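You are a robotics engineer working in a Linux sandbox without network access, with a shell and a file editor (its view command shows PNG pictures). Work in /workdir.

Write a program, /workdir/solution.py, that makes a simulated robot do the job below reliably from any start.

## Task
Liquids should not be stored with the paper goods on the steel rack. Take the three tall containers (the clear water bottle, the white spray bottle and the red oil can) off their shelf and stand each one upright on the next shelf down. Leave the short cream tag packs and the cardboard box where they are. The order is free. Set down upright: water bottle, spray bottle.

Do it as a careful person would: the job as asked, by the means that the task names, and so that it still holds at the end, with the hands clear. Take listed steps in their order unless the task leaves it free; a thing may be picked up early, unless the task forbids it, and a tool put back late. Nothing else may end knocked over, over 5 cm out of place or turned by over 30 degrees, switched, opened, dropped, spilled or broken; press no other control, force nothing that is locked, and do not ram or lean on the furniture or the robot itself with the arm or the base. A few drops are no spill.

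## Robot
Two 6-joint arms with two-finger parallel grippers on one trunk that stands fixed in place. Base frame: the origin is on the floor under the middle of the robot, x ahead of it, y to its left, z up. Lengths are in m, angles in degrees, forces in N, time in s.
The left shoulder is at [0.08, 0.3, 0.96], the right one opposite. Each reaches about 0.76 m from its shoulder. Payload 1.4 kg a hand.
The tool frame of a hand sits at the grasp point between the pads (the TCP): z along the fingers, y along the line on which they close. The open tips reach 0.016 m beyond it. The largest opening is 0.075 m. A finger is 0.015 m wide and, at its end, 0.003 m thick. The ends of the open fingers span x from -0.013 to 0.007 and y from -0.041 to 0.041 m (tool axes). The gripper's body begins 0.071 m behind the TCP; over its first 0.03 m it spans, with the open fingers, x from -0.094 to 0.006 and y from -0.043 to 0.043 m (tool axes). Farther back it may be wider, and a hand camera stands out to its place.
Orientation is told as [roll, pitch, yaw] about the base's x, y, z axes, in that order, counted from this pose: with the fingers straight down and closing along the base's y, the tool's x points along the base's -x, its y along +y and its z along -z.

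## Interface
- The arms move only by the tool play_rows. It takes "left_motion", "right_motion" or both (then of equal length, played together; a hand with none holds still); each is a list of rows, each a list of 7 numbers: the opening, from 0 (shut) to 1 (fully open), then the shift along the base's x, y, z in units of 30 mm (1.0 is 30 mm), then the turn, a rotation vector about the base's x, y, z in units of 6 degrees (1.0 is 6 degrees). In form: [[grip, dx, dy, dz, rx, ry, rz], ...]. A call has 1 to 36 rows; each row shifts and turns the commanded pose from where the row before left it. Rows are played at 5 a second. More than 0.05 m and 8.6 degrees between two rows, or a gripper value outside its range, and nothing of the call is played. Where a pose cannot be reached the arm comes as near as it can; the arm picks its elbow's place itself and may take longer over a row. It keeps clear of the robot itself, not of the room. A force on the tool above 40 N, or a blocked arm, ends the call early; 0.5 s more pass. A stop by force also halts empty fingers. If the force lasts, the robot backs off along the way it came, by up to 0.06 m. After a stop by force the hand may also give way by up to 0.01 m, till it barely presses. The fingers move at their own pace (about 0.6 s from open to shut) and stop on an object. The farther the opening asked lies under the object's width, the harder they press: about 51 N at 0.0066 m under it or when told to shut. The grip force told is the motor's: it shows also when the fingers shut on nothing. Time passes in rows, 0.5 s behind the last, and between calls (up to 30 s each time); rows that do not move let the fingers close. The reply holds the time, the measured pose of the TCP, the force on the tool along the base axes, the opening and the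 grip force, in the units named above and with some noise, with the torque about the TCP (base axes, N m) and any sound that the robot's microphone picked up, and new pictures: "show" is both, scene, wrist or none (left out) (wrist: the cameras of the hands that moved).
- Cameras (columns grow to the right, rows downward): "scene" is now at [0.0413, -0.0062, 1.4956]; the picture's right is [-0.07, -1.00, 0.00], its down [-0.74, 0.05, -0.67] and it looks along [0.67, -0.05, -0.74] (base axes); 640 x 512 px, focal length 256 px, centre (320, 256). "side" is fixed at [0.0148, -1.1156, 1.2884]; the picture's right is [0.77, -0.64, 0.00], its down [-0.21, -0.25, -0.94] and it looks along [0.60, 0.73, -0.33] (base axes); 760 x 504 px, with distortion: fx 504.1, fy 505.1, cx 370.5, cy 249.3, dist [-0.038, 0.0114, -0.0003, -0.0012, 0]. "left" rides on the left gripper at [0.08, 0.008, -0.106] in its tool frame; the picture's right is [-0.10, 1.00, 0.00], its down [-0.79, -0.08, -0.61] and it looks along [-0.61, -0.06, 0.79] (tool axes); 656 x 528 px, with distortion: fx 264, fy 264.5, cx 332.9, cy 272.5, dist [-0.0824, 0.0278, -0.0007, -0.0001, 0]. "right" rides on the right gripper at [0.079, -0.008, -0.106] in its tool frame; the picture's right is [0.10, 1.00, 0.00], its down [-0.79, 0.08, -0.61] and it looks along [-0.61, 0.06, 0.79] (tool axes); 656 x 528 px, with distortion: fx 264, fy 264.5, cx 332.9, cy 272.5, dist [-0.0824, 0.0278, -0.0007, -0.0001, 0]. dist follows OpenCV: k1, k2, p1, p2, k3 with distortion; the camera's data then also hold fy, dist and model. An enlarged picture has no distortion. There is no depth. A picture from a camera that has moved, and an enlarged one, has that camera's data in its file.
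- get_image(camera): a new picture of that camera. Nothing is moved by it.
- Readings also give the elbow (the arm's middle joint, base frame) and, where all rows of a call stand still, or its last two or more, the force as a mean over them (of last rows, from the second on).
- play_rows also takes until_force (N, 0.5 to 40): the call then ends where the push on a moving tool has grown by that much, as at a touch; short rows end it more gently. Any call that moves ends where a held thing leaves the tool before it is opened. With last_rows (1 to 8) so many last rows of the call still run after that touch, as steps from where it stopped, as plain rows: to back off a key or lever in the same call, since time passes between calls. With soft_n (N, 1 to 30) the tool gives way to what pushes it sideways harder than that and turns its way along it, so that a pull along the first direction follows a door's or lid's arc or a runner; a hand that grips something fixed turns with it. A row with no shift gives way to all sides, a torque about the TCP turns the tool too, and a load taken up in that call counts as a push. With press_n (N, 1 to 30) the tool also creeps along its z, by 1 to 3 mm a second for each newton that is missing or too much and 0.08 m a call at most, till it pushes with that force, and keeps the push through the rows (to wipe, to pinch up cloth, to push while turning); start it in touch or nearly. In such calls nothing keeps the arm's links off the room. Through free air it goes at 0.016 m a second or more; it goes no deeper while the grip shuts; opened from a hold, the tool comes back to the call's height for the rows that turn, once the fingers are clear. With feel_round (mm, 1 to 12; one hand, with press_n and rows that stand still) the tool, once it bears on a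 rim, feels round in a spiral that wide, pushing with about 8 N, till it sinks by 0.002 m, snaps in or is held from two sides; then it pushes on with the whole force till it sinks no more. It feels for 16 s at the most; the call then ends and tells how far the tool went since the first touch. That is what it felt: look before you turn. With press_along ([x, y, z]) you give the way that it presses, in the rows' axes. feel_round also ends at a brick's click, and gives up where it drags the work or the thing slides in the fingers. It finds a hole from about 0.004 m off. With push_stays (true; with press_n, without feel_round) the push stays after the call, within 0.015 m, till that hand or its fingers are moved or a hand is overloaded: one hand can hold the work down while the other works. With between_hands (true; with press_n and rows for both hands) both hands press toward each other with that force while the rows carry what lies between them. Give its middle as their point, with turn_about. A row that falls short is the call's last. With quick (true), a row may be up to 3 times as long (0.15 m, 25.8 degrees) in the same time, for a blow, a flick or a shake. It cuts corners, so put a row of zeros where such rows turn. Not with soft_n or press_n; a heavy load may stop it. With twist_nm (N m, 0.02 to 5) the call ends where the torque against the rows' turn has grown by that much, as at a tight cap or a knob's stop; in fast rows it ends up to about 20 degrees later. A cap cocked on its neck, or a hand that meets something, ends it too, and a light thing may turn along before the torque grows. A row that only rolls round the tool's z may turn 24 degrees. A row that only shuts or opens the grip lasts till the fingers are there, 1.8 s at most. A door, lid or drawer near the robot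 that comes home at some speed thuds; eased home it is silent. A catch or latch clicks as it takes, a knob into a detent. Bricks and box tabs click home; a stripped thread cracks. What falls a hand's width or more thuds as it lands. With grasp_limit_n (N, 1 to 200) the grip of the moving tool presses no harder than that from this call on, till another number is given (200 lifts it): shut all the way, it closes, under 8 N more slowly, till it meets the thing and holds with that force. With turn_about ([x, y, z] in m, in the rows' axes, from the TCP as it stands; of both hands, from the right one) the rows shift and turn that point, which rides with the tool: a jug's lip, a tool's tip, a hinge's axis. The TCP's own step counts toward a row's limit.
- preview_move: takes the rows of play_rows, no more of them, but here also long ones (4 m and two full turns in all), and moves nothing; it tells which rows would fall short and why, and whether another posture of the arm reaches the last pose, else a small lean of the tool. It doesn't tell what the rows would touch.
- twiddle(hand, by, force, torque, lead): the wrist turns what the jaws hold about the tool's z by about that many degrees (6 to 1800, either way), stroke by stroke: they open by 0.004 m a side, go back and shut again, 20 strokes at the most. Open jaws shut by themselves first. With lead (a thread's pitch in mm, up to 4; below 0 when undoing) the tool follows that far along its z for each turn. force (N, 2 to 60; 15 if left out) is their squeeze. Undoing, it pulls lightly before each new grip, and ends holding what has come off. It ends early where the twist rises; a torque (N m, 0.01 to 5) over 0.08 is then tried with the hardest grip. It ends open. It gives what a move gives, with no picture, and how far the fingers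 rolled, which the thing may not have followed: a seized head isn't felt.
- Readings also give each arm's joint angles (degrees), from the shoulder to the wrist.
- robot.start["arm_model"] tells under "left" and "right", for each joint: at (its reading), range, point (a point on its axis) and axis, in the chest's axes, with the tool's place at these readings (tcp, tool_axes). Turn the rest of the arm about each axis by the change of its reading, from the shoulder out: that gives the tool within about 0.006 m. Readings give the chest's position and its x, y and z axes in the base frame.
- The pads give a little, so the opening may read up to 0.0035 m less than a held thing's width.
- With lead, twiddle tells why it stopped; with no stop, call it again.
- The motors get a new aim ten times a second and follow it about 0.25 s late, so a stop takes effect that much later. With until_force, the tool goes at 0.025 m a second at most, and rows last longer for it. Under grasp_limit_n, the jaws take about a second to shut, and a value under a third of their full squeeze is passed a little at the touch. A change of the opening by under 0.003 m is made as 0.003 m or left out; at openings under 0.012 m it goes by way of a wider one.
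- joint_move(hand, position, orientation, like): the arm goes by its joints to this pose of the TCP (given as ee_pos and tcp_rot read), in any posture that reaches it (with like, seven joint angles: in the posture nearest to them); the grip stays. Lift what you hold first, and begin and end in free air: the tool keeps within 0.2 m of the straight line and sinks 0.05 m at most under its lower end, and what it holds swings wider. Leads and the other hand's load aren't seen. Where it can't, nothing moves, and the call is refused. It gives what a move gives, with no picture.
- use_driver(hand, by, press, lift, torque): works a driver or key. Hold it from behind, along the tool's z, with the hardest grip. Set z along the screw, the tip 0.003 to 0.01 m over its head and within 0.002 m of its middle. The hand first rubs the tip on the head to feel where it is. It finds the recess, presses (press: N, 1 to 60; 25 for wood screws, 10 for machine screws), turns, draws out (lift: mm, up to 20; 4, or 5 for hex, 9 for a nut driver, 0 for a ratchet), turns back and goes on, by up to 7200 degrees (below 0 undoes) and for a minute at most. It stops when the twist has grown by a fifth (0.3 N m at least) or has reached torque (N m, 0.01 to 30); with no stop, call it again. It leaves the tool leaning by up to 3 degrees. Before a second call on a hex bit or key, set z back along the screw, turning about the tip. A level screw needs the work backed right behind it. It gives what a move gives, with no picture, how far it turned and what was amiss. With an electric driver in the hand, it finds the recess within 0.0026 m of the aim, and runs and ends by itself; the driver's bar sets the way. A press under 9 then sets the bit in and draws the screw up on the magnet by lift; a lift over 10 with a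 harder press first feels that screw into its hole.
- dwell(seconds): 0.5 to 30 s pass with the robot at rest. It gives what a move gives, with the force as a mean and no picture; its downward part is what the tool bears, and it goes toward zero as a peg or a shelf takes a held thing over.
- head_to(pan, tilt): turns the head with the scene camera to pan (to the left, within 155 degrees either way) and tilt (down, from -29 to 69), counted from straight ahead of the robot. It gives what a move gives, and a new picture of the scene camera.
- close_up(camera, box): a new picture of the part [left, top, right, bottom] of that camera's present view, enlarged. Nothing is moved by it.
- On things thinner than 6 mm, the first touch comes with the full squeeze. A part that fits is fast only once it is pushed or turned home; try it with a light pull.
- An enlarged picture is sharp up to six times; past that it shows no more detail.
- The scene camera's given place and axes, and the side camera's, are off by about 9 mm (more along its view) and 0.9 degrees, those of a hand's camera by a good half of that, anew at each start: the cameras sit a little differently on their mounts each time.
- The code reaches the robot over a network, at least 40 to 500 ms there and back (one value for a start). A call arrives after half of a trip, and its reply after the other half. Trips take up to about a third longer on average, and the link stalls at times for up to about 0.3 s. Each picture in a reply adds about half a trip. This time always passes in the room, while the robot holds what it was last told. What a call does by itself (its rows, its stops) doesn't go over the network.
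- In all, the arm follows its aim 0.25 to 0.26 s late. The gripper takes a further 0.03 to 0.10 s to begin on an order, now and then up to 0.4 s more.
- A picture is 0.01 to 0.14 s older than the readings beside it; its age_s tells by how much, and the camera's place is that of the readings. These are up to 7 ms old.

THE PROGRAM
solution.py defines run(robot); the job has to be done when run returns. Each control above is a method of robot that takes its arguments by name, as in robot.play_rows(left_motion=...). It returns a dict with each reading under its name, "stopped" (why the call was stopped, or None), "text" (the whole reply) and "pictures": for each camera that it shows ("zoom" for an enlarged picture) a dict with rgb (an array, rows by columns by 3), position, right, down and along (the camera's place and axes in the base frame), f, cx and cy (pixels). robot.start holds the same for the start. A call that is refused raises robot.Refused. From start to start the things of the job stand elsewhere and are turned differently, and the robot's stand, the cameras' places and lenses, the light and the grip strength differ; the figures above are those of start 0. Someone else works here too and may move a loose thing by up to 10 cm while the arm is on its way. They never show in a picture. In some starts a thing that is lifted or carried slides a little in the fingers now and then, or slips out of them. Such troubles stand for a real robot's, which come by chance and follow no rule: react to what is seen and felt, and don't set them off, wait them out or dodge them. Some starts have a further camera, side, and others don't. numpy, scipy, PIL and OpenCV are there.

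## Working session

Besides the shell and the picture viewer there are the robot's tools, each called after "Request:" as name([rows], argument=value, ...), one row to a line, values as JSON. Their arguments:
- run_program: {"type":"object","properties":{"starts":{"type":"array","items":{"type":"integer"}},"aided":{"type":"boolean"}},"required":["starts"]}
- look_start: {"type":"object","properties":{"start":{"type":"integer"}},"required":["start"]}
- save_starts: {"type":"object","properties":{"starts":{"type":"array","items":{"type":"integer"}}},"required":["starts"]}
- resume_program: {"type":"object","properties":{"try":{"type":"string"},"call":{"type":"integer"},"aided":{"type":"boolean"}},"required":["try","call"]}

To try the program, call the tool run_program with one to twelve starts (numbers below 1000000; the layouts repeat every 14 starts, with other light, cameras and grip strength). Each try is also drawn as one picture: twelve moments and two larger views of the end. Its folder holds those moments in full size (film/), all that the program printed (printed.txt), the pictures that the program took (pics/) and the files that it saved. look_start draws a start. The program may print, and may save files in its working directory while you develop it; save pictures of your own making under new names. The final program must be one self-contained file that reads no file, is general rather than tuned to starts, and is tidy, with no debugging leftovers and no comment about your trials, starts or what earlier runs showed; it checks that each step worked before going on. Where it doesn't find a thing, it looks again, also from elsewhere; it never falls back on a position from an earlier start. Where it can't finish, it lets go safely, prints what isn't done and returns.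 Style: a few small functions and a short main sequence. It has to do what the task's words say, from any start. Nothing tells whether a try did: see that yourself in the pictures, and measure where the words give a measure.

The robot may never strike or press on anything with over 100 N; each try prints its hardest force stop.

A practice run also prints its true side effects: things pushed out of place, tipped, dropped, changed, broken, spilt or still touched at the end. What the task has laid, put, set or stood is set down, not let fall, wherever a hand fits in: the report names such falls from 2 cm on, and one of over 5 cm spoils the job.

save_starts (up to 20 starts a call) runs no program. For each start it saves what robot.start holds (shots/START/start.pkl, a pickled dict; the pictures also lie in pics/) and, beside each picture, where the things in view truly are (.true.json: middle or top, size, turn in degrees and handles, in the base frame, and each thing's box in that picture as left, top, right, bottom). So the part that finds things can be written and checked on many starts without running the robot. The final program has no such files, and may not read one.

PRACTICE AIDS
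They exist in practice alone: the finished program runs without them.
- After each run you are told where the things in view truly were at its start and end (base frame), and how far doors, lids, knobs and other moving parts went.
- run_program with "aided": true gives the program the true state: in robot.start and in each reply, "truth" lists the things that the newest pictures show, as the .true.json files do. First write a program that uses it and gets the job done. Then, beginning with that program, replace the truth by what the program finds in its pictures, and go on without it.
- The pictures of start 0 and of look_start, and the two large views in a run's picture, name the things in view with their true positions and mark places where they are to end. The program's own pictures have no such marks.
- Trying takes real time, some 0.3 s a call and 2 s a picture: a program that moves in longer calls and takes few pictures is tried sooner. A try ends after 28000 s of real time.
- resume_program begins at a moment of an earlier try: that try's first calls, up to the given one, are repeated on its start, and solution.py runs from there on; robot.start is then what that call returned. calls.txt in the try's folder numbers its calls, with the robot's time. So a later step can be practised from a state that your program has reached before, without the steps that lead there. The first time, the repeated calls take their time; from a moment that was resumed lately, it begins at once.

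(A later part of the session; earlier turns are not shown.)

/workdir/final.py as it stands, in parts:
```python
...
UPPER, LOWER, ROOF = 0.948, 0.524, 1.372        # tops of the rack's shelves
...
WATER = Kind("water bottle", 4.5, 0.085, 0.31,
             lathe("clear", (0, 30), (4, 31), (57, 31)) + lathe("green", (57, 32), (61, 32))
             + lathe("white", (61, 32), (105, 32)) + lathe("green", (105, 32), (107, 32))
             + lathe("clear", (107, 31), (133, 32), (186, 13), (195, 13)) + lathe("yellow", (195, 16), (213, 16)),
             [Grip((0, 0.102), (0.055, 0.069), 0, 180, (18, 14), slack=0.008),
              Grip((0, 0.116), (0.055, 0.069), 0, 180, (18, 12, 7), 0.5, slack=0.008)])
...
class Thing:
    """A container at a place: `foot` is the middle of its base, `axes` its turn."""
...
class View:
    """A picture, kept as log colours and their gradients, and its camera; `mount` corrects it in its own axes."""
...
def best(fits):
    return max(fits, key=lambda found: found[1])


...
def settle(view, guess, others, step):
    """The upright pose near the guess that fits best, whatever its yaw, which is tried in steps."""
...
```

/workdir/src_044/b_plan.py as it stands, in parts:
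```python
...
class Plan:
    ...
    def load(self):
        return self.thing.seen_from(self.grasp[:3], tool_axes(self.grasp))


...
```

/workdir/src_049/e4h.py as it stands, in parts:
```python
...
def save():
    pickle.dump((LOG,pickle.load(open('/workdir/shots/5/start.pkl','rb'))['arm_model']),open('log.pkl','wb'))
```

View /workdir/runs/050_start1003/film.png

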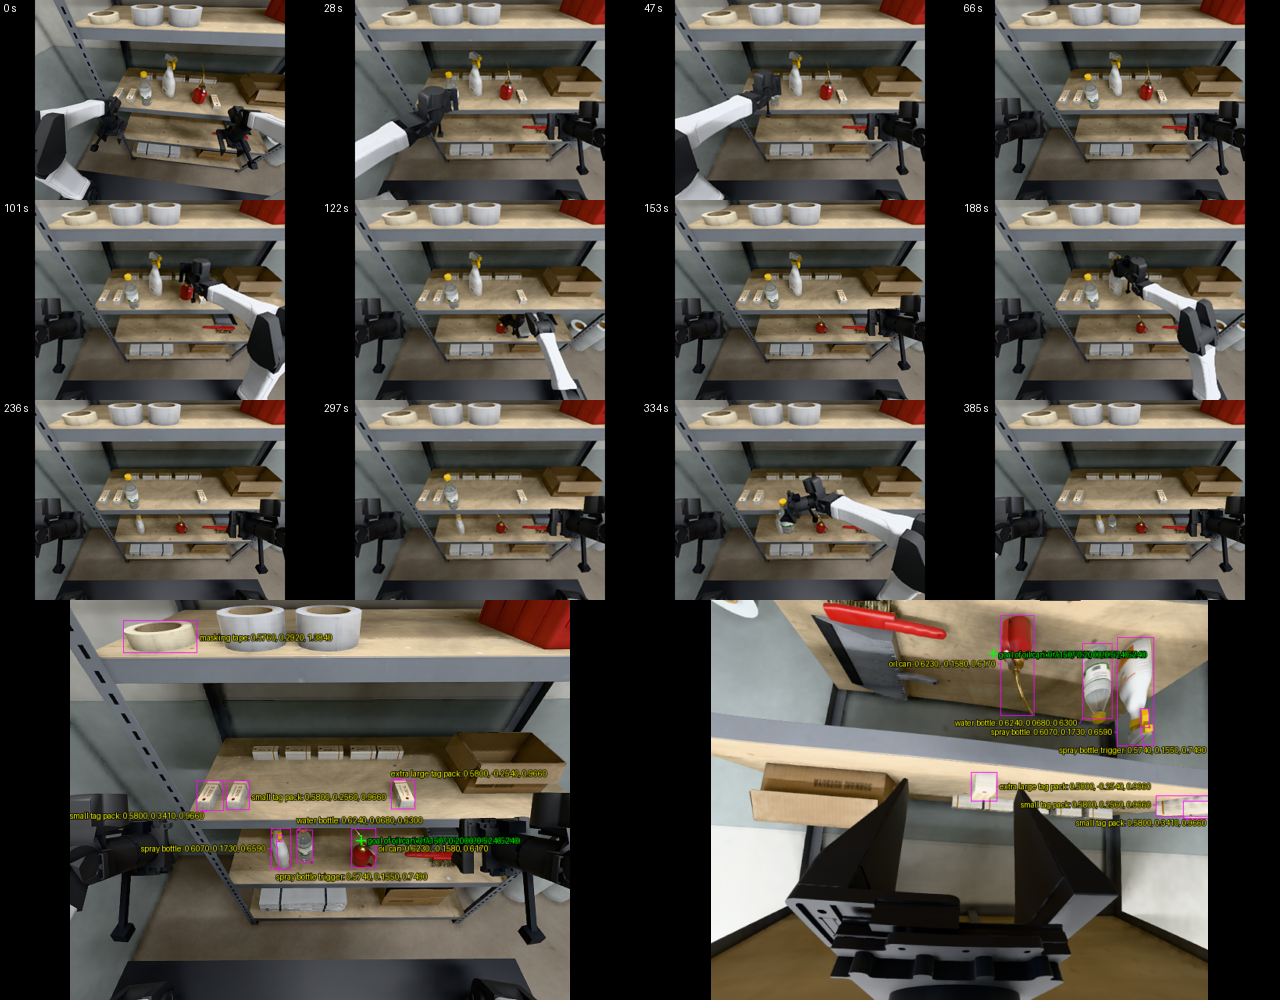

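```bash
cd /workdir && head -5 runs/050_start1003/calls.txt; for d in runs/050_*; do echo $d $(ls $d/pics/*_scene.png | wc -l) scene $(wc -l < $d/calls.txt) calls; done; ls runs/050_start1003 runs/050_start1003/pics | tr '\n' ' ' | sed 's/[0-9]*_[a-z]*.json //g'
```

```text
1 3.1 s play_rows
2 4.5 s dwell
3 7.3 s play_rows
4 8.6 s dwell
5 10.1 s head_to
runs/050_start1000 6 scene 134 calls
runs/050_start1001 6 scene 125 calls
runs/050_start1002 6 scene 125 calls
runs/050_start1003 8 scene 183 calls
runs/050_start1004 6 scene 125 calls
runs/050_start1005 6 scene 126 calls
runs/050_start1006 6 scene 128 calls
runs/050_start1007 7 scene 149 calls
runs/050_start1008 6 scene 128 calls
runs/050_start1009 6 scene 125 calls
runs/050_start1010 6 scene 125 calls
runs/050_start1011 6 scene 122 calls
runs/050_start1003: calls.txt film film.png pics printed.txt solution.py  runs/050_start1003/pics: 000_left.png 000_right.png 000_scene.png 000_side.png 006_scene.png 007_scene.png 008_zoom.png 009_zoom.png 010_zoom.png 014_zoom.png 015_zoom.png 016_zoom.png 017_left.png 021_left.png 025_left.png 032_left.png 039_scene.png 040_zoom.png 041_zoom.png 042_zoom.png 046_zoom.png 047_zoom.png 048_zoom.png 049_right.png 053_right.png 057_right.png 061_right.png 068_right.png 072_right.png 080_right.png 084_right.png 087_right.png 091_scene.png 092_zoom.png 093_zoom.png 097_zoom.png 098_zoom.png 099_right.png 102_right.png 106_right.png 112_right.png 116_right.png 124_right.png 127_right.png 130_right.png 134_scene.png 135_zoom.png 139_zoom.png 140_right.png 143_right.png 146_right.png 152_right.png 160_right.png 163_right.png 166_right.png 170_scene.png 171_zoom.png 174_zoom.png 175_right.png 179_right.png 182_right.png 188_right.png 191_right.png 199_right.png 202_right.png 205_right.png 209_scene.png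 210_zoom.png 213_left.png 
```

```bash
cd /workdir && for s in 1000 1007; do ls runs/050_start$s/pics/*.png | xargs -n1 basename | sed 's/.png//' | tr '\n' ' '; echo; done; python3 - <<'E'
from PIL import Image, ImageDraw
fs=[f'runs/050_start1003/pics/{n}.png' for n in ('025_left','032_left','146_right','152_right','182_right','188_right')]
W=Image.new('RGB',(3*394,2*317))
for i,f in enumerate(fs):
    im=Image.open(f).convert('RGB').rotate(180).resize((394,317)); ImageDraw.Draw(im).text((4,4),f[9:],fill='red'); W.paste(im,((i//2)*394,(i%2)*317))
W.save('m1003.png')
E
```

```text
000_left 000_right 000_scene 000_side 006_scene 007_scene 008_zoom 009_zoom 010_zoom 014_zoom 015_zoom 016_zoom 017_left 021_left 024_left 028_left 035_left 039_left 043_left 046_left 055_left 059_left 062_left 066_scene 067_zoom 068_zoom 072_zoom 073_zoom 074_left 077_left 081_left 088_left 092_left 100_left 103_left 107_left 110_scene 111_zoom 115_zoom 116_left 119_left 122_left 126_left 132_left 135_left 143_left 146_left 150_left 153_scene 156_left 
000_left 000_right 000_scene 000_side 006_scene 007_scene 008_zoom 009_zoom 010_zoom 014_zoom 015_zoom 016_zoom 017_right 021_right 024_right 031_right 035_right 043_right 047_right 051_right 055_scene 056_zoom 057_zoom 061_zoom 062_zoom 063_left 067_left 070_left 077_left 081_left 089_left 092_left 096_left 100_scene 101_zoom 105_zoom 106_left 109_left 113_left 116_left 122_left 128_scene 129_zoom 132_zoom 133_left 137_left 140_left 143_left 149_left 153_left 160_left 163_left 167_left 170_scene 173_left 
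```

View /workdir/m1003.png

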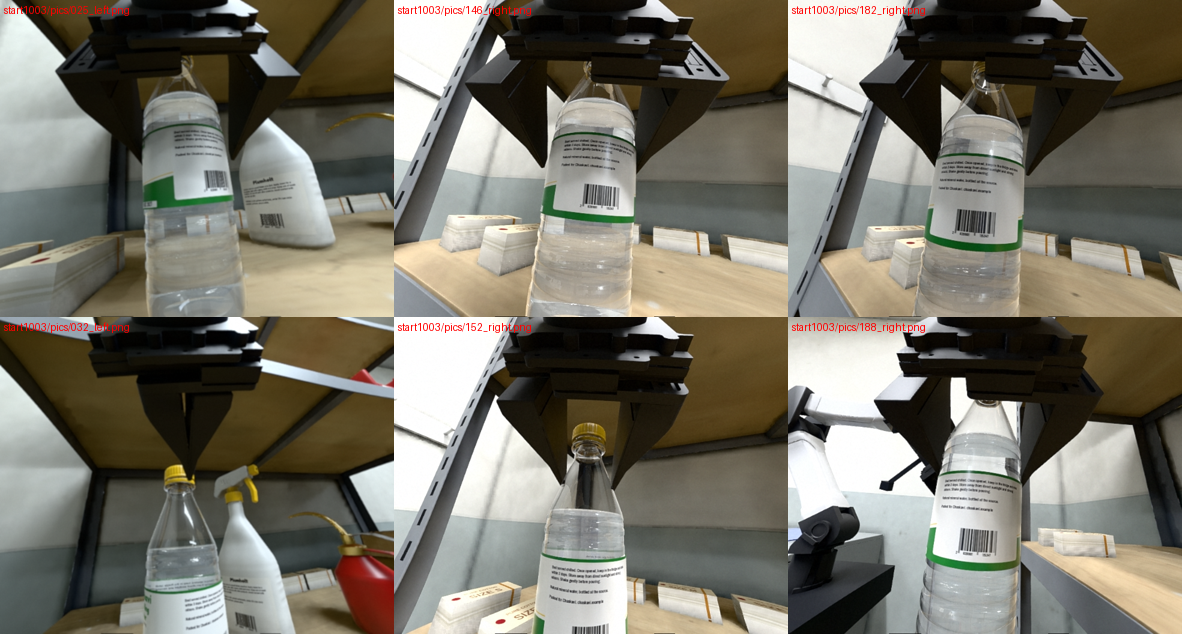

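```bash
cd /workdir && python3 - <<'E'
from PIL import Image, ImageDraw
fs=[f'runs/050_start{n}.png' for n in ('1007/pics/116_left','1007/pics/122_left','1000/pics/035_left','1000/pics/039_left','1000/pics/043_left','1000/pics/046_left')]
W=Image.new('RGB',(3*394,2*317))
for i,f in enumerate(fs):
    im=Image.open(f).convert('RGB').rotate(180).resize((394,317)); ImageDraw.Draw(im).text((4,4),f[9:],fill='red'); W.paste(im,((i//2)*394,(i%2)*317))
W.save('m1007.png')
import glob
W=Image.new('RGB',(4*320,3*256))
for i,d in enumerate(sorted(glob.glob('runs/050_*'))):
    im=Image.open(sorted(glob.glob(d+'/film/*.png'))[-1]).convert('RGB'); w,h=im.size
    im=im.crop((int(w*.2),int(h*.28),int(w*.85),int(h*.8))).resize((320,256)); ImageDraw.Draw(im).text((4,4),d[9:],fill='yellow'); W.paste(im,((i%4)*320,(i//4)*256))
W.save('m050_ends.png')
E
```

```text
(no output)
```

View /workdir/m1007.png

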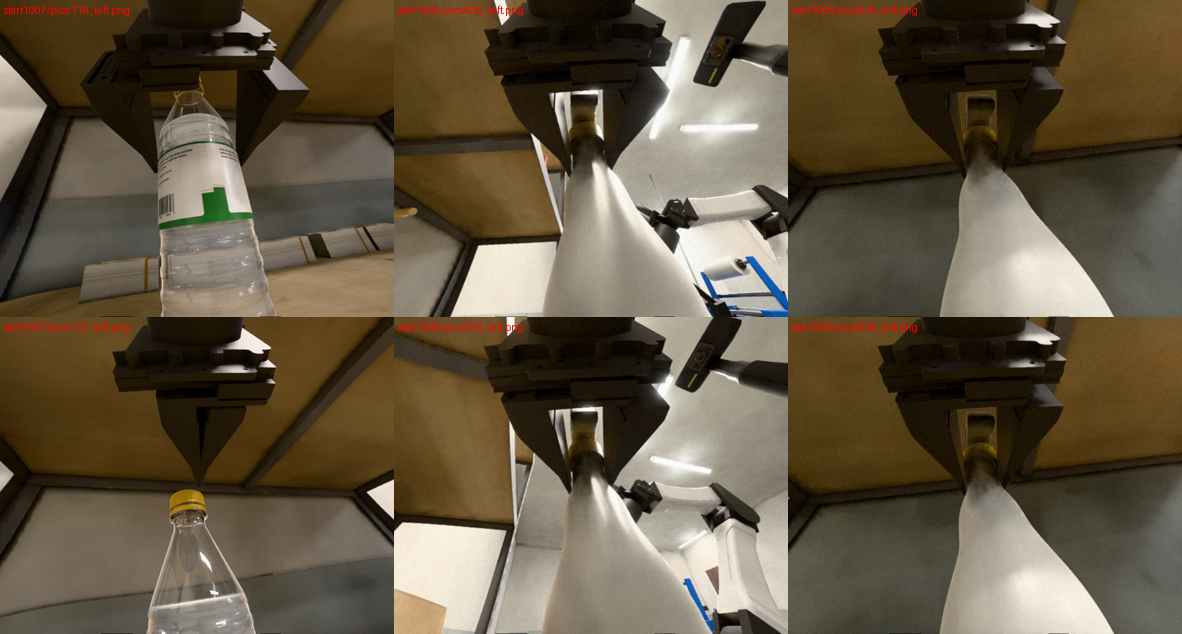

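View /workdir/m050_ends.png

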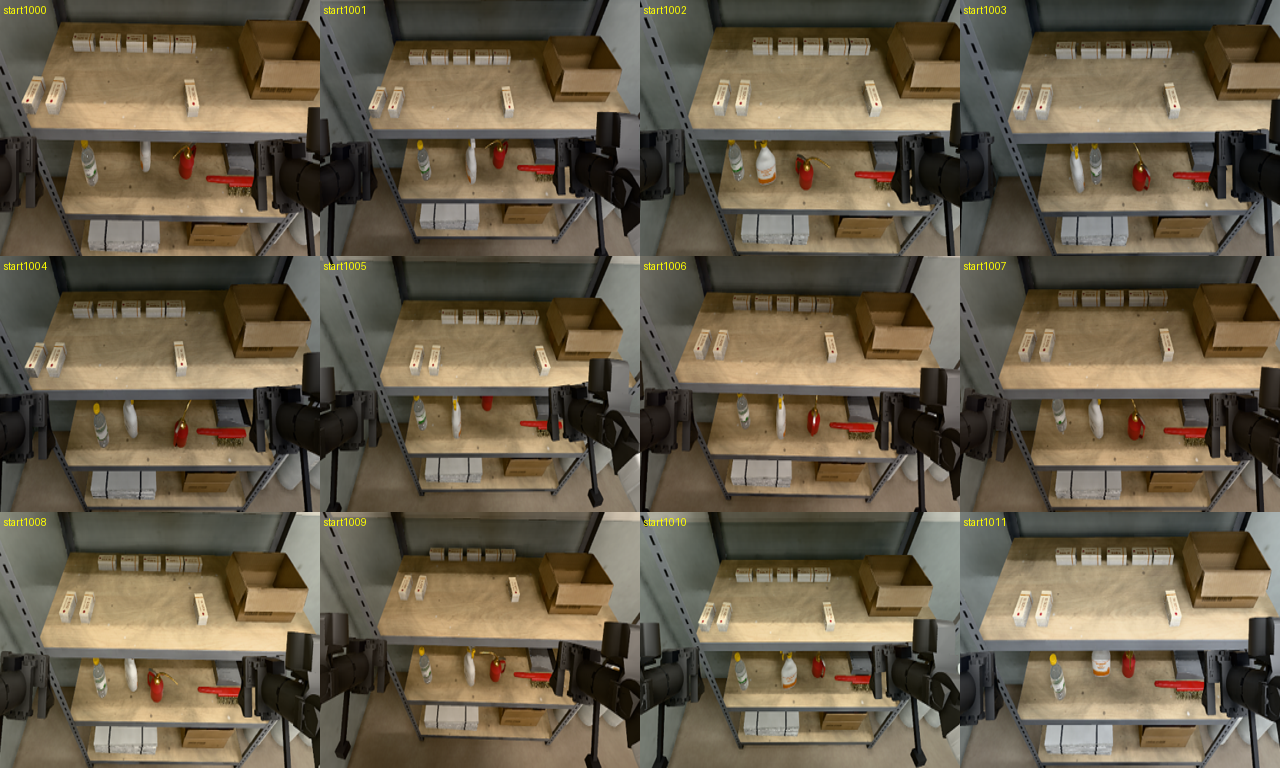

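Request:
run_program(starts=[1012,1013,1014,1015,1016,1017,1018,1019,1020,1021,1026,1027])

```text
start 1012: the program ran to its end; ended at 235 s after 122 calls; force stops 0; side effects: none; picture: runs/051_start1012/film.png
truly, at the start (base frame, m): water bottle middle [0.572, 0.178, 1.054], turned 129.0 degrees; fourth rack shelf top [0.715, -0.15, 0.524], turned -90.0 degrees; spray bottle middle [0.635, 0.018, 1.083], turned 88.0 degrees; oil can middle [0.584, -0.12, 1.041], turned -2.0 degrees; small tag pack middle [0.617, 0.265, 0.966], turned -3.0 degrees; small tag pack middle [0.617, 0.35, 0.966], turned -4.0 degrees; extra large tag pack middle [0.617, -0.245, 0.966], turned 3.0 degrees; lid middle [0.572, 0.178, 1.158], turned 129.0 degrees
truly, at the end (base frame, m): water bottle middle [0.623, 0.286, 0.63], turned 160.0 degrees; fourth rack shelf top [0.715, -0.15, 0.524], turned -90.0 degrees; spray bottle middle [0.615, -0.038, 0.659], turned 99.0 degrees; oil can middle [0.621, -0.202, 0.617], turned -45.0 degrees; small tag pack middle [0.617, 0.35, 0.966], turned -4.0 degrees; small tag pack middle [0.617, 0.265, 0.966], turned -3.0 degrees; extra large tag pack middle [0.617, -0.245, 0.966], turned 3.0 degrees; lid middle [0.623, 0.286, 0.734], turned 160.0 degrees; packing carton middle [0.677, -0.532, 1.008], turned -90.0 degrees; masking tape middle [0.576, 0.342, 1.384], turned -76.0 degrees
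truly, parts that move: spray bottle trigger turns from 0 (shut) to 20 (open) degrees: -0 at the start, -0 to -0 on the way, -0 at the end
water bottle: stands on the lower shelf
spray bottle: stands on the lower shelf
oil can: stands on the lower shelf

start 1013: the program ran to its end; ended at 245 s after 122 calls; force stops 0; side effects: none; picture: runs/051_start1013/film.png
truly, at the start (base frame, m): water bottle middle [0.669, 0.084, 1.054], turned 123.0 degrees; fourth rack shelf top [0.715, -0.15, 0.524], turned -90.0 degrees; spray bottle middle [0.602, -0.02, 1.083], turned 164.0 degrees; oil can middle [0.584, -0.129, 1.041], turned -179.0 degrees; small tag pack middle [0.58, 0.308, 0.966], turned -4.0 degrees; extra large tag pack middle [0.58, -0.287, 0.966], turned 3.0 degrees; small tag pack middle [0.58, 0.223, 0.966], turned -3.0 degrees
truly, at the end (base frame, m): water bottle middle [0.618, 0.298, 0.63], turned 175.0 degrees; fourth rack shelf top [0.715, -0.15, 0.524], turned -90.0 degrees; spray bottle middle [0.626, 0.036, 0.659], turned 179.0 degrees; oil can middle [0.644, -0.216, 0.617], turned 166.0 degrees; extra large tag pack middle [0.58, -0.287, 0.966], turned 3.0 degrees; small tag pack middle [0.58, 0.308, 0.966], turned -4.0 degrees; small tag pack middle [0.58, 0.223, 0.966], turned -3.0 degrees; packing carton middle [0.677, -0.532, 1.008], turned -90.0 degrees; lid middle [0.618, 0.298, 0.734], turned 175.0 degrees
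truly, parts that move: spray bottle trigger turns from 0 (shut) to 20 (open) degrees: -0 at the start, -0 to -0 on the way, -0 at the end; cardboard box left flap turns from -90 (shut) to 60 (open) degrees: 7 at the start, 7 to 7 on the way, 7 at the end
water bottle: stands on the lower shelf
spray bottle: stands on the lower shelf
oil can: stands on the lower shelf

start 1014: the program ran to its end; ended at 230 s after 122 calls; force stops 0; side effects: none; picture: runs/051_start1014/film.png
truly, at the start (base frame, m): water bottle middle [0.694, 0.177, 1.054], turned 109.0 degrees; fourth rack shelf top [0.715, -0.15, 0.524], turned -90.0 degrees; spray bottle middle [0.567, 0.109, 1.083], turned 148.0 degrees; oil can middle [0.605, -0.053, 1.041], turned -17.0 degrees; small tag pack middle [0.58, 0.345, 0.966], turned -3.0 degrees; small tag pack middle [0.58, 0.43, 0.966], turned -4.0 degrees; extra large tag pack middle [0.58, -0.165, 0.966], turned 3.0 degrees
truly, at the end (base frame, m): water bottle middle [0.628, 0.296, 0.63], turned 149.0 degrees; fourth rack shelf top [0.715, -0.15, 0.524], turned -90.0 degrees; spray bottle middle [0.669, 0.029, 0.659], turned 103.0 degrees; oil can middle [0.65, -0.155, 0.617], turned -66.0 degrees; small tag pack middle [0.58, 0.345, 0.966], turned -3.0 degrees; small tag pack middle [0.58, 0.43, 0.966], turned -4.0 degrees; extra large tag pack middle [0.58, -0.165, 0.966], turned 3.0 degrees
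truly, parts that move: spray bottle trigger turns from 0 (shut) to 20 (open) degrees: -0 at the start, -0 to -0 on the way, -0 at the end
water bottle: stands on the lower shelf
spray bottle: stands on the lower shelf
oil can: stands on the lower shelf

start 1015: the program ran to its end; ended at 235 s after 125 calls; force stops 0; side effects: none; picture: runs/051_start1015/film.png
truly, at the start (base frame, m): water bottle middle [0.527, 0.14, 1.054], turned -137.0 degrees; fourth rack shelf top [0.715, -0.15, 0.524], turned -90.0 degrees; spray bottle middle [0.642, 0.13, 1.083], turned 173.0 degrees; oil can middle [0.593, -0.049, 1.041], turned 3.0 degrees; small tag pack middle [0.58, 0.329, 0.966], turned -3.0 degrees; small tag pack middle [0.58, 0.414, 0.966], turned -4.0 degrees; extra large tag pack middle [0.58, -0.181, 0.966], turned 3.0 degrees; lid middle [0.527, 0.14, 1.158], turned -137.0 degrees
truly, at the end (base frame, m): water bottle middle [0.624, 0.303, 0.63], turned -93.0 degrees; fourth rack shelf top [0.715, -0.15, 0.524], turned -90.0 degrees; spray bottle middle [0.62, -0.011, 0.659], turned -166.0 degrees; oil can middle [0.645, -0.175, 0.617], turned -60.0 degrees; small tag pack middle [0.58, 0.329, 0.966], turned -3.0 degrees; small tag pack middle [0.58, 0.414, 0.966], turned -4.0 degrees; extra large tag pack middle [0.58, -0.181, 0.966], turned 3.0 degrees; packing carton middle [0.677, -0.532, 1.008], turned -90.0 degrees; lid middle [0.624, 0.303, 0.734], turned -93.0 degrees
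truly, parts that move: spray bottle trigger turns from 0 (shut) to 20 (open) degrees: -0 at the start, -0 to -0 on the way, -0 at the end
water bottle: stands on the lower shelf
spray bottle: stands on the lower shelf
oil can: stands on the lower shelf

start 1016: the program ran to its end; ended at 296 s after 125 calls; force stops 0; side effects: none; picture: runs/051_start1016/film.png
truly, at the start (base frame, m): water bottle middle [0.563, 0.094, 1.054], turned -144.0 degrees; fourth rack shelf top [0.715, -0.2, 0.524], turned -90.0 degrees; spray bottle middle [0.677, -0.036, 1.083], turned -64.0 degrees; oil can middle [0.579, -0.179, 1.041], turned 7.0 degrees; extra large tag pack middle [0.58, -0.328, 0.966], turned 3.0 degrees; small tag pack middle [0.58, 0.267, 0.966], turned -4.0 degrees; small tag pack middle [0.58, 0.182, 0.966], turned -3.0 degrees; lid middle [0.563, 0.094, 1.158], turned -144.0 degrees
truly, at the end (base frame, m): water bottle middle [0.595, 0.27, 0.63], turned -109.0 degrees; fourth rack shelf top [0.715, -0.2, 0.524], turned -90.0 degrees; spray bottle middle [0.599, 0.109, 0.659], turned -84.0 degrees; oil can middle [0.609, -0.197, 0.617], turned -20.0 degrees; extra large tag pack middle [0.58, -0.328, 0.966], turned 3.0 degrees; small tag pack middle [0.58, 0.267, 0.966], turned -4.0 degrees; small tag pack middle [0.58, 0.182, 0.966], turned -3.0 degrees; lid middle [0.595, 0.27, 0.734], turned -109.0 degrees; spray bottle trigger middle [0.595, 0.145, 0.749], turned to -0.0 degrees (shut 0.0, open 20.0); masking tape middle [0.576, 0.292, 1.384], turned -76.0 degrees
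truly, parts that move: spray bottle trigger turns from 0 (shut) to 20 (open) degrees: -0 at the start, -0 to -0 on the way, -0 at the end
water bottle: stands on the lower shelf
spray bottle: stands on the lower shelf
oil can: stands on the lower shelf

start 1017: the program ran to its end; ended at 282 s after 122 calls; force stops 0; side effects: none; picture: runs/051_start1017/film.png
truly, at the start (base frame, m): water bottle middle [0.544, 0.154, 1.054], turned -172.0 degrees; fourth rack shelf top [0.715, -0.2, 0.524], turned -90.0 degrees; spray bottle middle [0.647, 0.029, 1.083], turned 33.0 degrees; oil can middle [0.631, -0.161, 1.041], turned -178.0 degrees; small tag pack middle [0.58, 0.341, 0.966], turned -4.0 degrees; small tag pack middle [0.58, 0.256, 0.966], turned -3.0 degrees; extra large tag pack middle [0.58, -0.254, 0.966], turned 3.0 degrees; lid middle [0.544, 0.154, 1.158], turned -172.0 degrees
truly, at the end (base frame, m): water bottle middle [0.618, 0.287, 0.63], turned -134.0 degrees; fourth rack shelf top [0.715, -0.2, 0.524], turned -90.0 degrees; spray bottle middle [0.647, 0.055, 0.659], turned 112.0 degrees; oil can middle [0.624, -0.19, 0.617], turned -135.0 degrees; small tag pack middle [0.58, 0.341, 0.966], turned -4.0 degrees; extra large tag pack middle [0.58, -0.254, 0.966], turned 3.0 degrees; small tag pack middle [0.58, 0.256, 0.966], turned -3.0 degrees; lid middle [0.618, 0.287, 0.734], turned -134.0 degrees
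truly, parts that move: spray bottle trigger turns from 0 (shut) to 20 (open) degrees: -0 at the start, -0 to -0 on the way, -0 at the end; cardboard box left flap turns from -90 (shut) to 60 (open) degrees: 7 at the start, 7 to 7 on the way, 7 at the end
water bottle: stands on the lower shelf
spray bottle: stands on the lower shelf
oil can: stands on the lower shelf

start 1018: the program ran to its end; ended at 242 s after 122 calls; force stops 0; side effects: none; picture: runs/051_start1018/film.png
truly, at the start (base frame, m): water bottle middle [0.686, 0.326, 1.054], turned 38.0 degrees; fourth rack shelf top [0.715, -0.1, 0.524], turned -90.0 degrees; spray bottle middle [0.622, 0.148, 1.083], turned 3.0 degrees; oil can middle [0.576, 0.021, 1.041], turned 171.0 degrees; small tag pack middle [0.58, 0.391, 0.966], turned -3.0 degrees; small tag pack middle [0.58, 0.476, 0.966], turned -4.0 degrees; extra large tag pack middle [0.58, -0.119, 0.966], turned 3.0 degrees; spray bottle trigger middle [0.585, 0.146, 1.173], turned to -0.0 degrees (shut 0.0, open 20.0); packing carton middle [0.677, -0.482, 1.008], turned -90.0 degrees; hand brush middle [0.59, -0.4, 0.563], turned -90.0 degrees
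truly, at the end (base frame, m): water bottle middle [0.599, 0.298, 0.63], turned 45.0 degrees; fourth rack shelf top [0.715, -0.1, 0.524], turned -90.0 degrees; spray bottle middle [0.604, -0.027, 0.659], turned 14.0 degrees; oil can middle [0.642, -0.177, 0.617], turned 138.0 degrees; small tag pack middle [0.58, 0.391, 0.966], turned -3.0 degrees; small tag pack middle [0.58, 0.476, 0.966], turned -4.0 degrees; extra large tag pack middle [0.58, -0.119, 0.966], turned 3.0 degrees; packing carton middle [0.677, -0.482, 1.008], turned -90.0 degrees; lid middle [0.599, 0.298, 0.734], turned 45.0 degrees
truly, parts that move: spray bottle trigger turns from 0 (shut) to 20 (open) degrees: -0 at the start, -0 to -0 on the way, -0 at the end; cardboard box left flap turns from -90 (shut) to 60 (open) degrees: 7 at the start, 7 to 7 on the way, 7 at the end
water bottle: stands on the lower shelf
spray bottle: stands on the lower shelf
oil can: stands on the lower shelf

start 1019: the program ran to its end; ended at 276 s after 128 calls; force stops 0; side effects: none; picture: runs/051_start1019/film.png
truly, at the start (base frame, m): water bottle middle [0.707, 0.054, 1.054], turned -80.0 degrees; fourth rack shelf top [0.715, -0.2, 0.524], turned -90.0 degrees; spray bottle middle [0.64, -0.118, 1.083], turned -16.0 degrees; oil can middle [0.625, -0.253, 1.041], turned 13.0 degrees; small tag pack middle [0.58, 0.228, 0.966], turned -4.0 degrees; extra large tag pack middle [0.58, -0.367, 0.966], turned 3.0 degrees; small tag pack middle [0.58, 0.143, 0.966], turned -3.0 degrees
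truly, at the end (base frame, m): water bottle middle [0.599, 0.218, 0.63], turned -30.0 degrees; fourth rack shelf top [0.715, -0.2, 0.524], turned -90.0 degrees; spray bottle middle [0.612, -0.02, 0.659], turned -16.0 degrees; oil can middle [0.698, -0.219, 0.617], turned -1.0 degrees; extra large tag pack middle [0.58, -0.367, 0.966], turned 3.0 degrees; small tag pack middle [0.58, 0.228, 0.966], turned -4.0 degrees; small tag pack middle [0.58, 0.143, 0.966], turned -3.0 degrees; lid middle [0.599, 0.218, 0.734], turned -30.0 degrees; masking tape middle [0.576, 0.292, 1.384], turned -76.0 degrees
truly, parts that move: spray bottle trigger turns from 0 (shut) to 20 (open) degrees: -0 at the start, -0 to -0 on the way, -0 at the end
water bottle: stands on the lower shelf
spray bottle: stands on the lower shelf
oil can: stands on the lower shelf

start 1020: the program ran to its end; ended at 251 s after 128 calls; force stops 0; side effects: none; picture: runs/051_start1020/film.png
truly, at the start (base frame, m): water bottle middle [0.548, 0.212, 1.054], turned 163.0 degrees; fourth rack shelf top [0.715, -0.1, 0.524], turned -90.0 degrees; spray bottle middle [0.577, 0.041, 1.083], turned 10.0 degrees; oil can middle [0.603, -0.083, 1.041], turned -158.0 degrees; small tag pack middle [0.624, 0.315, 0.966], turned -3.0 degrees; small tag pack middle [0.624, 0.4, 0.966], turned -4.0 degrees; extra large tag pack middle [0.624, -0.195, 0.966], turned 3.0 degrees; lid middle [0.548, 0.212, 1.158], turned 163.0 degrees; packing carton middle [0.677, -0.482, 1.008], turned -90.0 degrees; hand brush middle [0.59, -0.4, 0.563], turned -90.0 degrees
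truly, at the end (base frame, m): water bottle middle [0.622, 0.271, 0.63], turned 132.0 degrees; fourth rack shelf top [0.715, -0.1, 0.524], turned -90.0 degrees; spray bottle middle [0.621, 0.034, 0.659], turned -15.0 degrees; oil can middle [0.625, -0.149, 0.617], turned 163.0 degrees; small tag pack middle [0.624, 0.315, 0.966], turned -3.0 degrees; small tag pack middle [0.624, 0.4, 0.966], turned -4.0 degrees; extra large tag pack middle [0.624, -0.195, 0.966], turned 3.0 degrees; packing carton middle [0.677, -0.482, 1.008], turned -90.0 degrees
truly, parts that move: spray bottle trigger turns from 0 (shut) to 20 (open) degrees: -0 at the start, -0 to -0 on the way, -0 at the end; cardboard box left flap turns from -90 (shut) to 60 (open) degrees: 7 at the start, 7 to 7 on the way, 7 at the end
water bottle: stands on the lower shelf
spray bottle: stands on the lower shelf
oil can: stands on the lower shelf

start 1021: the program ran to its end; ended at 380 s after 175 calls; force stops 0; side effects: none; picture: runs/051_start1021/film.png
truly, at the start (base frame, m): water bottle middle [0.694, 0.124, 1.054], turned 90.0 degrees; fourth rack shelf top [0.715, -0.15, 0.524], turned -90.0 degrees; spray bottle middle [0.595, 0.061, 1.083], turned 77.0 degrees; oil can middle [0.712, -0.122, 1.041], turned -154.0 degrees; small tag pack middle [0.63, 0.265, 0.966], turned -3.0 degrees; small tag pack middle [0.63, 0.35, 0.966], turned -4.0 degrees; extra large tag pack middle [0.63, -0.245, 0.966], turned 3.0 degrees
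truly, at the end (base frame, m): water bottle middle [0.681, 0.323, 0.63], turned 102.0 degrees; fourth rack shelf top [0.715, -0.15, 0.524], turned -90.0 degrees; spray bottle middle [0.616, 0.072, 0.659], turned 108.0 degrees; oil can middle [0.691, -0.125, 0.617], turned -149.0 degrees; small tag pack middle [0.63, 0.35, 0.966], turned -4.0 degrees; small tag pack middle [0.63, 0.265, 0.966], turned -3.0 degrees; extra large tag pack middle [0.63, -0.245, 0.966], turned 3.0 degrees; packing carton middle [0.677, -0.532, 1.008], turned -90.0 degrees; masking tape middle [0.576, 0.342, 1.384], turned -76.0 degrees
truly, parts that move: spray bottle trigger turns from 0 (shut) to 20 (open) degrees: -0 at the start, -0 to -0 on the way, -0 at the end; cardboard box left flap turns from -90 (shut) to 60 (open) degrees: 7 at the start, 7 to 7 on the way, 7 at the end
water bottle: stands on the lower shelf
spray bottle: stands on the lower shelf
oil can: stands on the lower shelf

start 1026: the program ran to its end; ended at 269 s after 123 calls; force stops 0; side effects: none; picture: runs/051_start1026/film.png
truly, at the start (base frame, m): water bottle middle [0.572, 0.178, 1.054], turned 129.0 degrees; fourth rack shelf top [0.715, -0.15, 0.524], turned -90.0 degrees; spray bottle middle [0.635, 0.018, 1.083], turned 88.0 degrees; oil can middle [0.584, -0.12, 1.041], turned -2.0 degrees; small tag pack middle [0.617, 0.265, 0.966], turned -3.0 degrees; small tag pack middle [0.617, 0.35, 0.966], turned -4.0 degrees; extra large tag pack middle [0.617, -0.245, 0.966], turned 3.0 degrees; lid middle [0.572, 0.178, 1.158], turned 129.0 degrees
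truly, at the end (base frame, m): water bottle middle [0.654, 0.256, 0.63], turned 135.0 degrees; fourth rack shelf top [0.715, -0.15, 0.524], turned -90.0 degrees; spray bottle middle [0.697, -0.02, 0.659], turned 56.0 degrees; oil can middle [0.629, -0.162, 0.617], turned -59.0 degrees; small tag pack middle [0.617, 0.35, 0.966], turned -4.0 degrees; small tag pack middle [0.617, 0.265, 0.966], turned -3.0 degrees; extra large tag pack middle [0.617, -0.245, 0.966], turned 3.0 degrees; masking tape middle [0.576, 0.342, 1.384], turned -76.0 degrees; lid middle [0.654, 0.256, 0.734], turned 135.0 degrees; packing carton middle [0.677, -0.532, 1.008], turned -90.0 degrees
truly, parts that move: spray bottle trigger turns from 0 (shut) to 20 (open) degrees: -0 at the start, -0 to -0 on the way, -0 at the end
water bottle: stands on the lower shelf
spray bottle: stands on the lower shelf
oil can: stands on the lower shelf

start 1027: the program ran to its end; ended at 268 s after 125 calls; force stops 0; side effects: none; picture: runs/051_start1027/film.png
truly, at the start (base frame, m): water bottle middle [0.669, 0.084, 1.054], turned 123.0 degrees; fourth rack shelf top [0.715, -0.15, 0.524], turned -90.0 degrees; spray bottle middle [0.602, -0.02, 1.083], turned 164.0 degrees; oil can middle [0.584, -0.129, 1.041], turned -179.0 degrees; small tag pack middle [0.58, 0.308, 0.966], turned -4.0 degrees; extra large tag pack middle [0.58, -0.287, 0.966], turned 3.0 degrees; small tag pack middle [0.58, 0.223, 0.966], turned -3.0 degrees
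truly, at the end (base frame, m): water bottle middle [0.682, 0.242, 0.63], turned 109.0 degrees; fourth rack shelf top [0.715, -0.15, 0.524], turned -90.0 degrees; spray bottle middle [0.624, 0.099, 0.659], turned -164.0 degrees; oil can middle [0.624, -0.18, 0.617], turned 166.0 degrees; extra large tag pack middle [0.58, -0.287, 0.966], turned 3.0 degrees; small tag pack middle [0.58, 0.308, 0.966], turned -4.0 degrees; small tag pack middle [0.58, 0.223, 0.966], turned -3.0 degrees; packing carton middle [0.677, -0.532, 1.008], turned -90.0 degrees
truly, parts that move: spray bottle trigger turns from 0 (shut) to 20 (open) degrees: -0 at the start, -0 to -0 on the way, -0 at the end; cardboard box left flap turns from -90 (shut) to 60 (open) degrees: 7 at the start, 7 to 7 on the way, 7 at the end
water bottle: stands on the lower shelf
spray bottle: stands on the lower shelf
oil can: stands on the lower shelf
```

```bash
cd /workdir && md5sum solution.py final.py runs/050_start1000/solution.py runs/051_start1027/solution.py && for d in runs/051_*; do echo $d $(ls $d/pics/*_scene.png | wc -l) scene $(wc -l < $d/calls.txt) calls; done; ls runs/051_start1021/pics/*.png | xargs -n1 basename | sed 's/.png//' | tr '\n' ' '; python3 - <<'E'
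from PIL import Image, ImageDraw
import glob
W=Image.new('RGB',(4*320,3*256))
for i,d in enumerate(sorted(glob.glob('runs/051_*'))):
    im=Image.open(sorted(glob.glob(d+'/film/*.png'))[-1]).convert('RGB'); w,h=im.size
    im=im.crop((int(w*.2),int(h*.28),int(w*.85),int(h*.8))).resize((320,256)); ImageDraw.Draw(im).text((4,4),d[9:],fill='yellow'); W.paste(im,((i%4)*320,(i//4)*256))
W.save('m051_ends.png')
fs=[f for f in sorted(glob.glob('runs/051_start1021/pics/*.png')) if f.endswith(('left.png','right.png')) and '/000_' not in f]
n=7; W=Image.new('RGB',(n*220,((len(fs)+n-1)//n)*177))
for i,f in enumerate(fs):
    im=Image.open(f).convert('RGB').rotate(180).resize((220,177)); ImageDraw.Draw(im).text((4,164),f.split('/')[-1][:-4],fill='red'); W.paste(im,((i%n)*220,(i//n)*177))
W.save('m1021.png')
E
```

```text
280ef485f0b597383009cfe9bf5fe98f  solution.py
280ef485f0b597383009cfe9bf5fe98f  final.py
280ef485f0b597383009cfe9bf5fe98f  runs/050_start1000/solution.py
280ef485f0b597383009cfe9bf5fe98f  runs/051_start1027/solution.py
runs/051_start1012 6 scene 122 calls
runs/051_start1013 6 scene 122 calls
runs/051_start1014 6 scene 122 calls
runs/051_start1015 6 scene 125 calls
runs/051_start1016 6 scene 125 calls
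runs/051_start1017 6 scene 122 calls
runs/051_start1018 6 scene 122 calls
runs/051_start1019 6 scene 128 calls
runs/051_start1020 6 scene 128 calls
runs/051_start1021 8 scene 175 calls
runs/051_start1026 6 scene 123 calls
runs/051_start1027 6 scene 125 calls
000_left 000_right 000_scene 000_side 006_scene 007_scene 008_zoom 009_zoom 010_zoom 015_zoom 016_zoom 017_zoom 018_right 022_right 026_right 029_right 037_right 041_right 050_right 053_right 057_right 062_scene 063_zoom 064_zoom 068_zoom 069_zoom 070_right 074_right 077_right 081_right 087_right 093_scene 094_zoom 095_zoom 099_zoom 100_zoom 101_left 104_left 108_left 114_scene 115_zoom 116_zoom 120_zoom 121_zoom 122_right 125_right 129_right 132_right 138_right 142_right 149_right 153_right 156_right 159_scene 160_zoom 163_zoom 164_left 168_left 171_left 174_left 180_left 184_left 191_left 194_left 198_left 201_scene 204_left 
```

View /workdir/m051_ends.png

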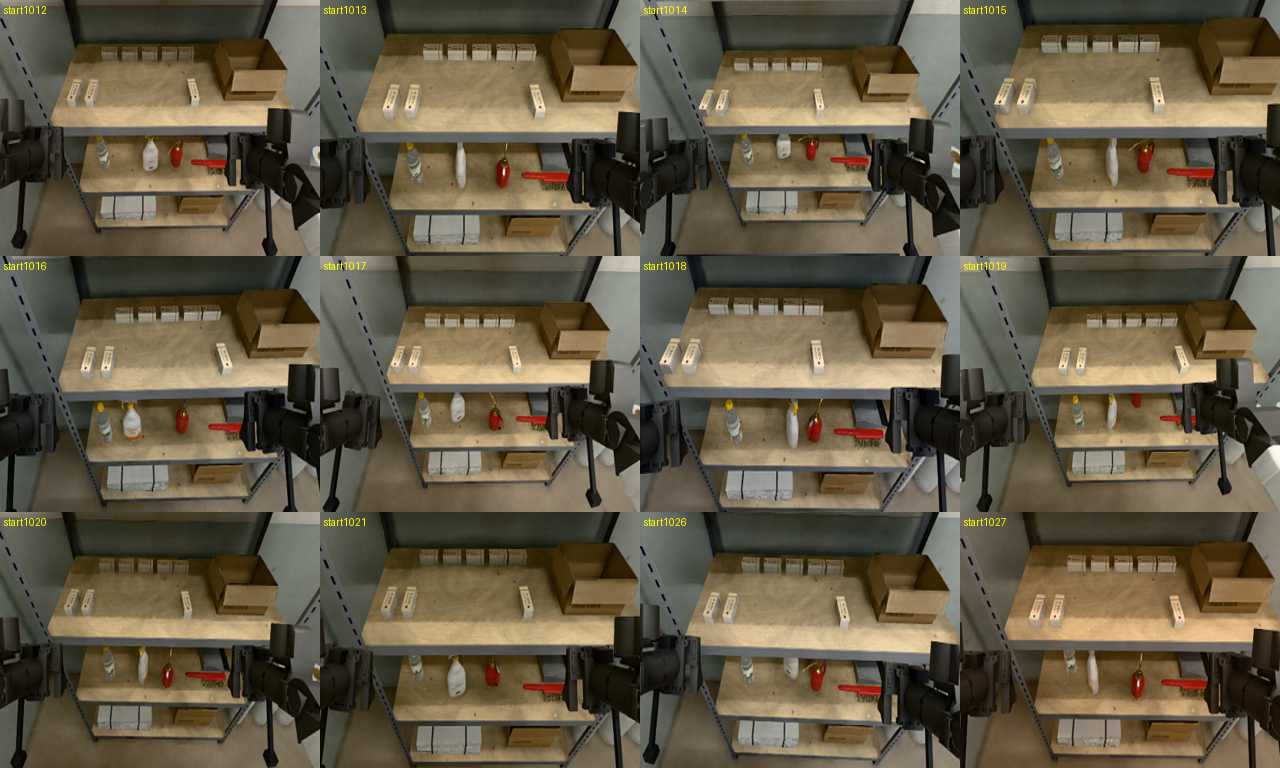

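View /workdir/m1021.png

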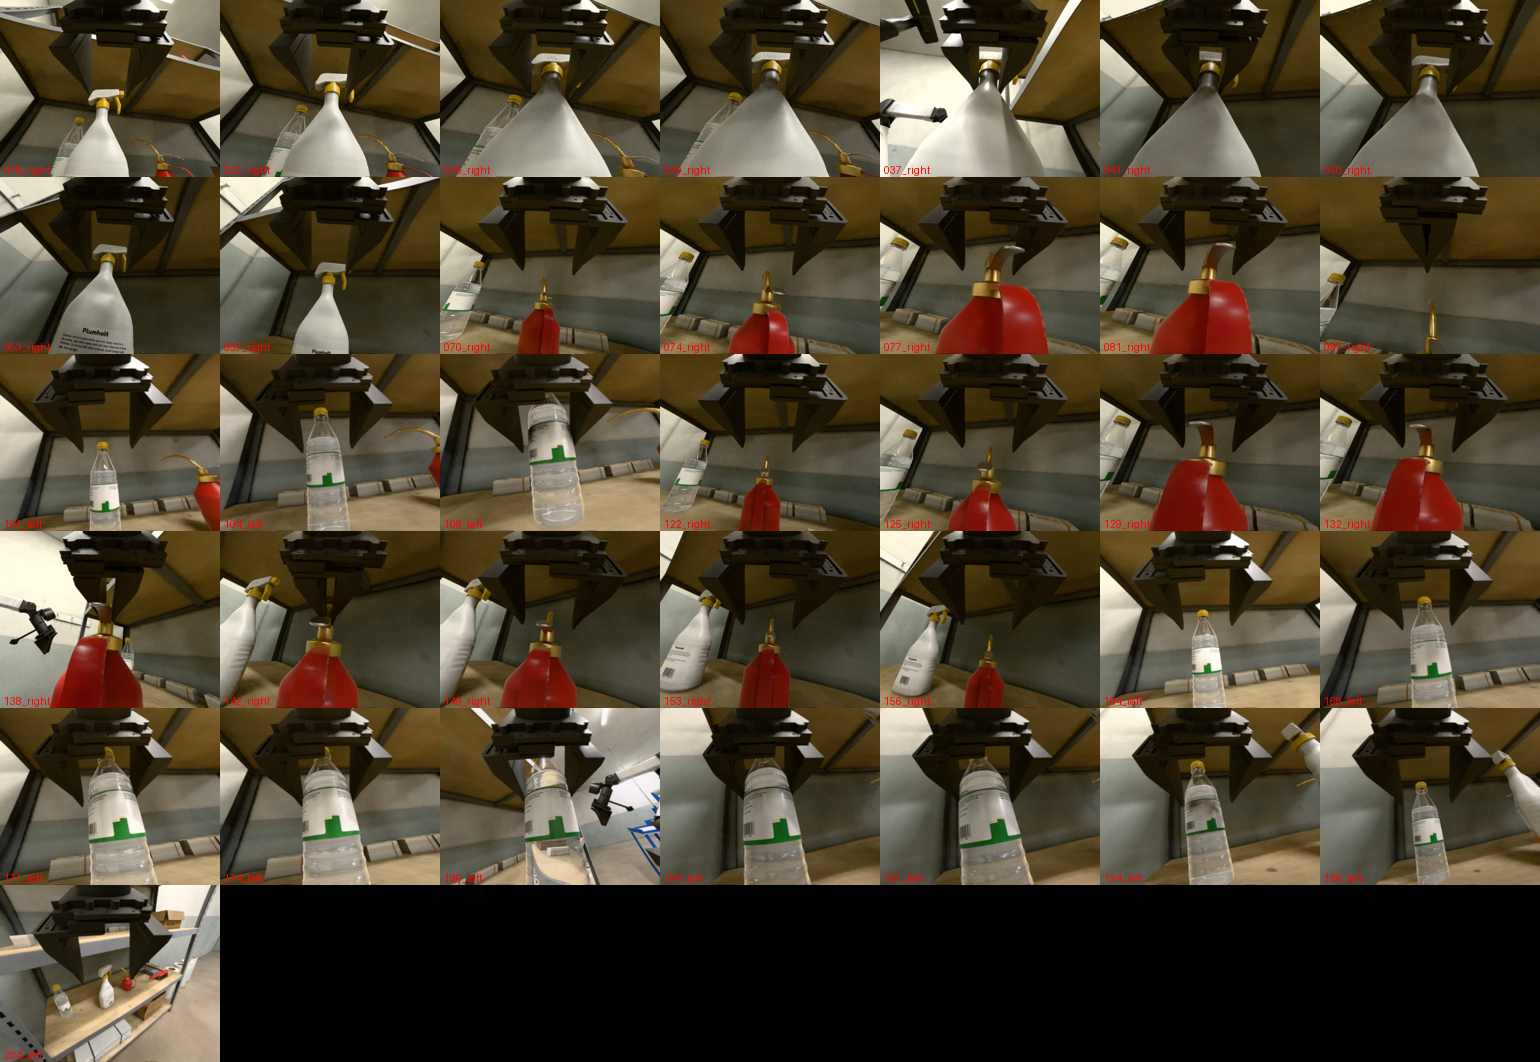

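```bash
cd /workdir && export OMP_NUM_THREADS=1 && python3 - <<'E'
from PIL import Image, ImageDraw
d='runs/051_start1021/pics/'
W=Image.new('RGB',(1400,760))
for i,n in enumerate(('104_left','108_left')):
    im=Image.open(d+n+'.png').convert('RGB').rotate(180).resize((472,380)); ImageDraw.Draw(im).text((4,4),n,fill='red'); W.paste(im,(0,i*380))
for i,n in enumerate(('093_scene','114_scene')):
    im=Image.open(d+n+'.png').convert('RGB').crop((220,140,400,280)).resize((900,380*1),Image.LANCZOS) if 0 else Image.open(d+n+'.png').convert('RGB').crop((200,150,440,250)).resize((912,380),Image.LANCZOS)
    ImageDraw.Draw(im).text((4,4),n,fill='red'); W.paste(im,(480,i*380))
W.save('m1021b.png')
E
python3 - <<'E'
import json,numpy as np
from PIL import Image
from final import *
d='runs/051_start1021/pics/'
for n in ('094_zoom','095_zoom','115_zoom','116_zoom'):
    p=json.load(open(d+n+'.json')); p['rgb']=np.array(Image.open(d+n+'.png').convert('RGB'))
    t,s=best(settle(View(p),Thing(WATER,np.array([.694+dx,.124+dy,UPPER])),[],5) for dx in (-.03,0,.03) for dy in (-.03,0,.03))
    print(n,t.foot.round(3),round(float(s),2))
E
```

```text
094_zoom [0.697 0.114 0.948] 0.74
095_zoom [0.699 0.114 0.948] 0.74
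115_zoom [0.695 0.115 0.948] 0.76
116_zoom [0.696 0.115 0.948] 0.75
```

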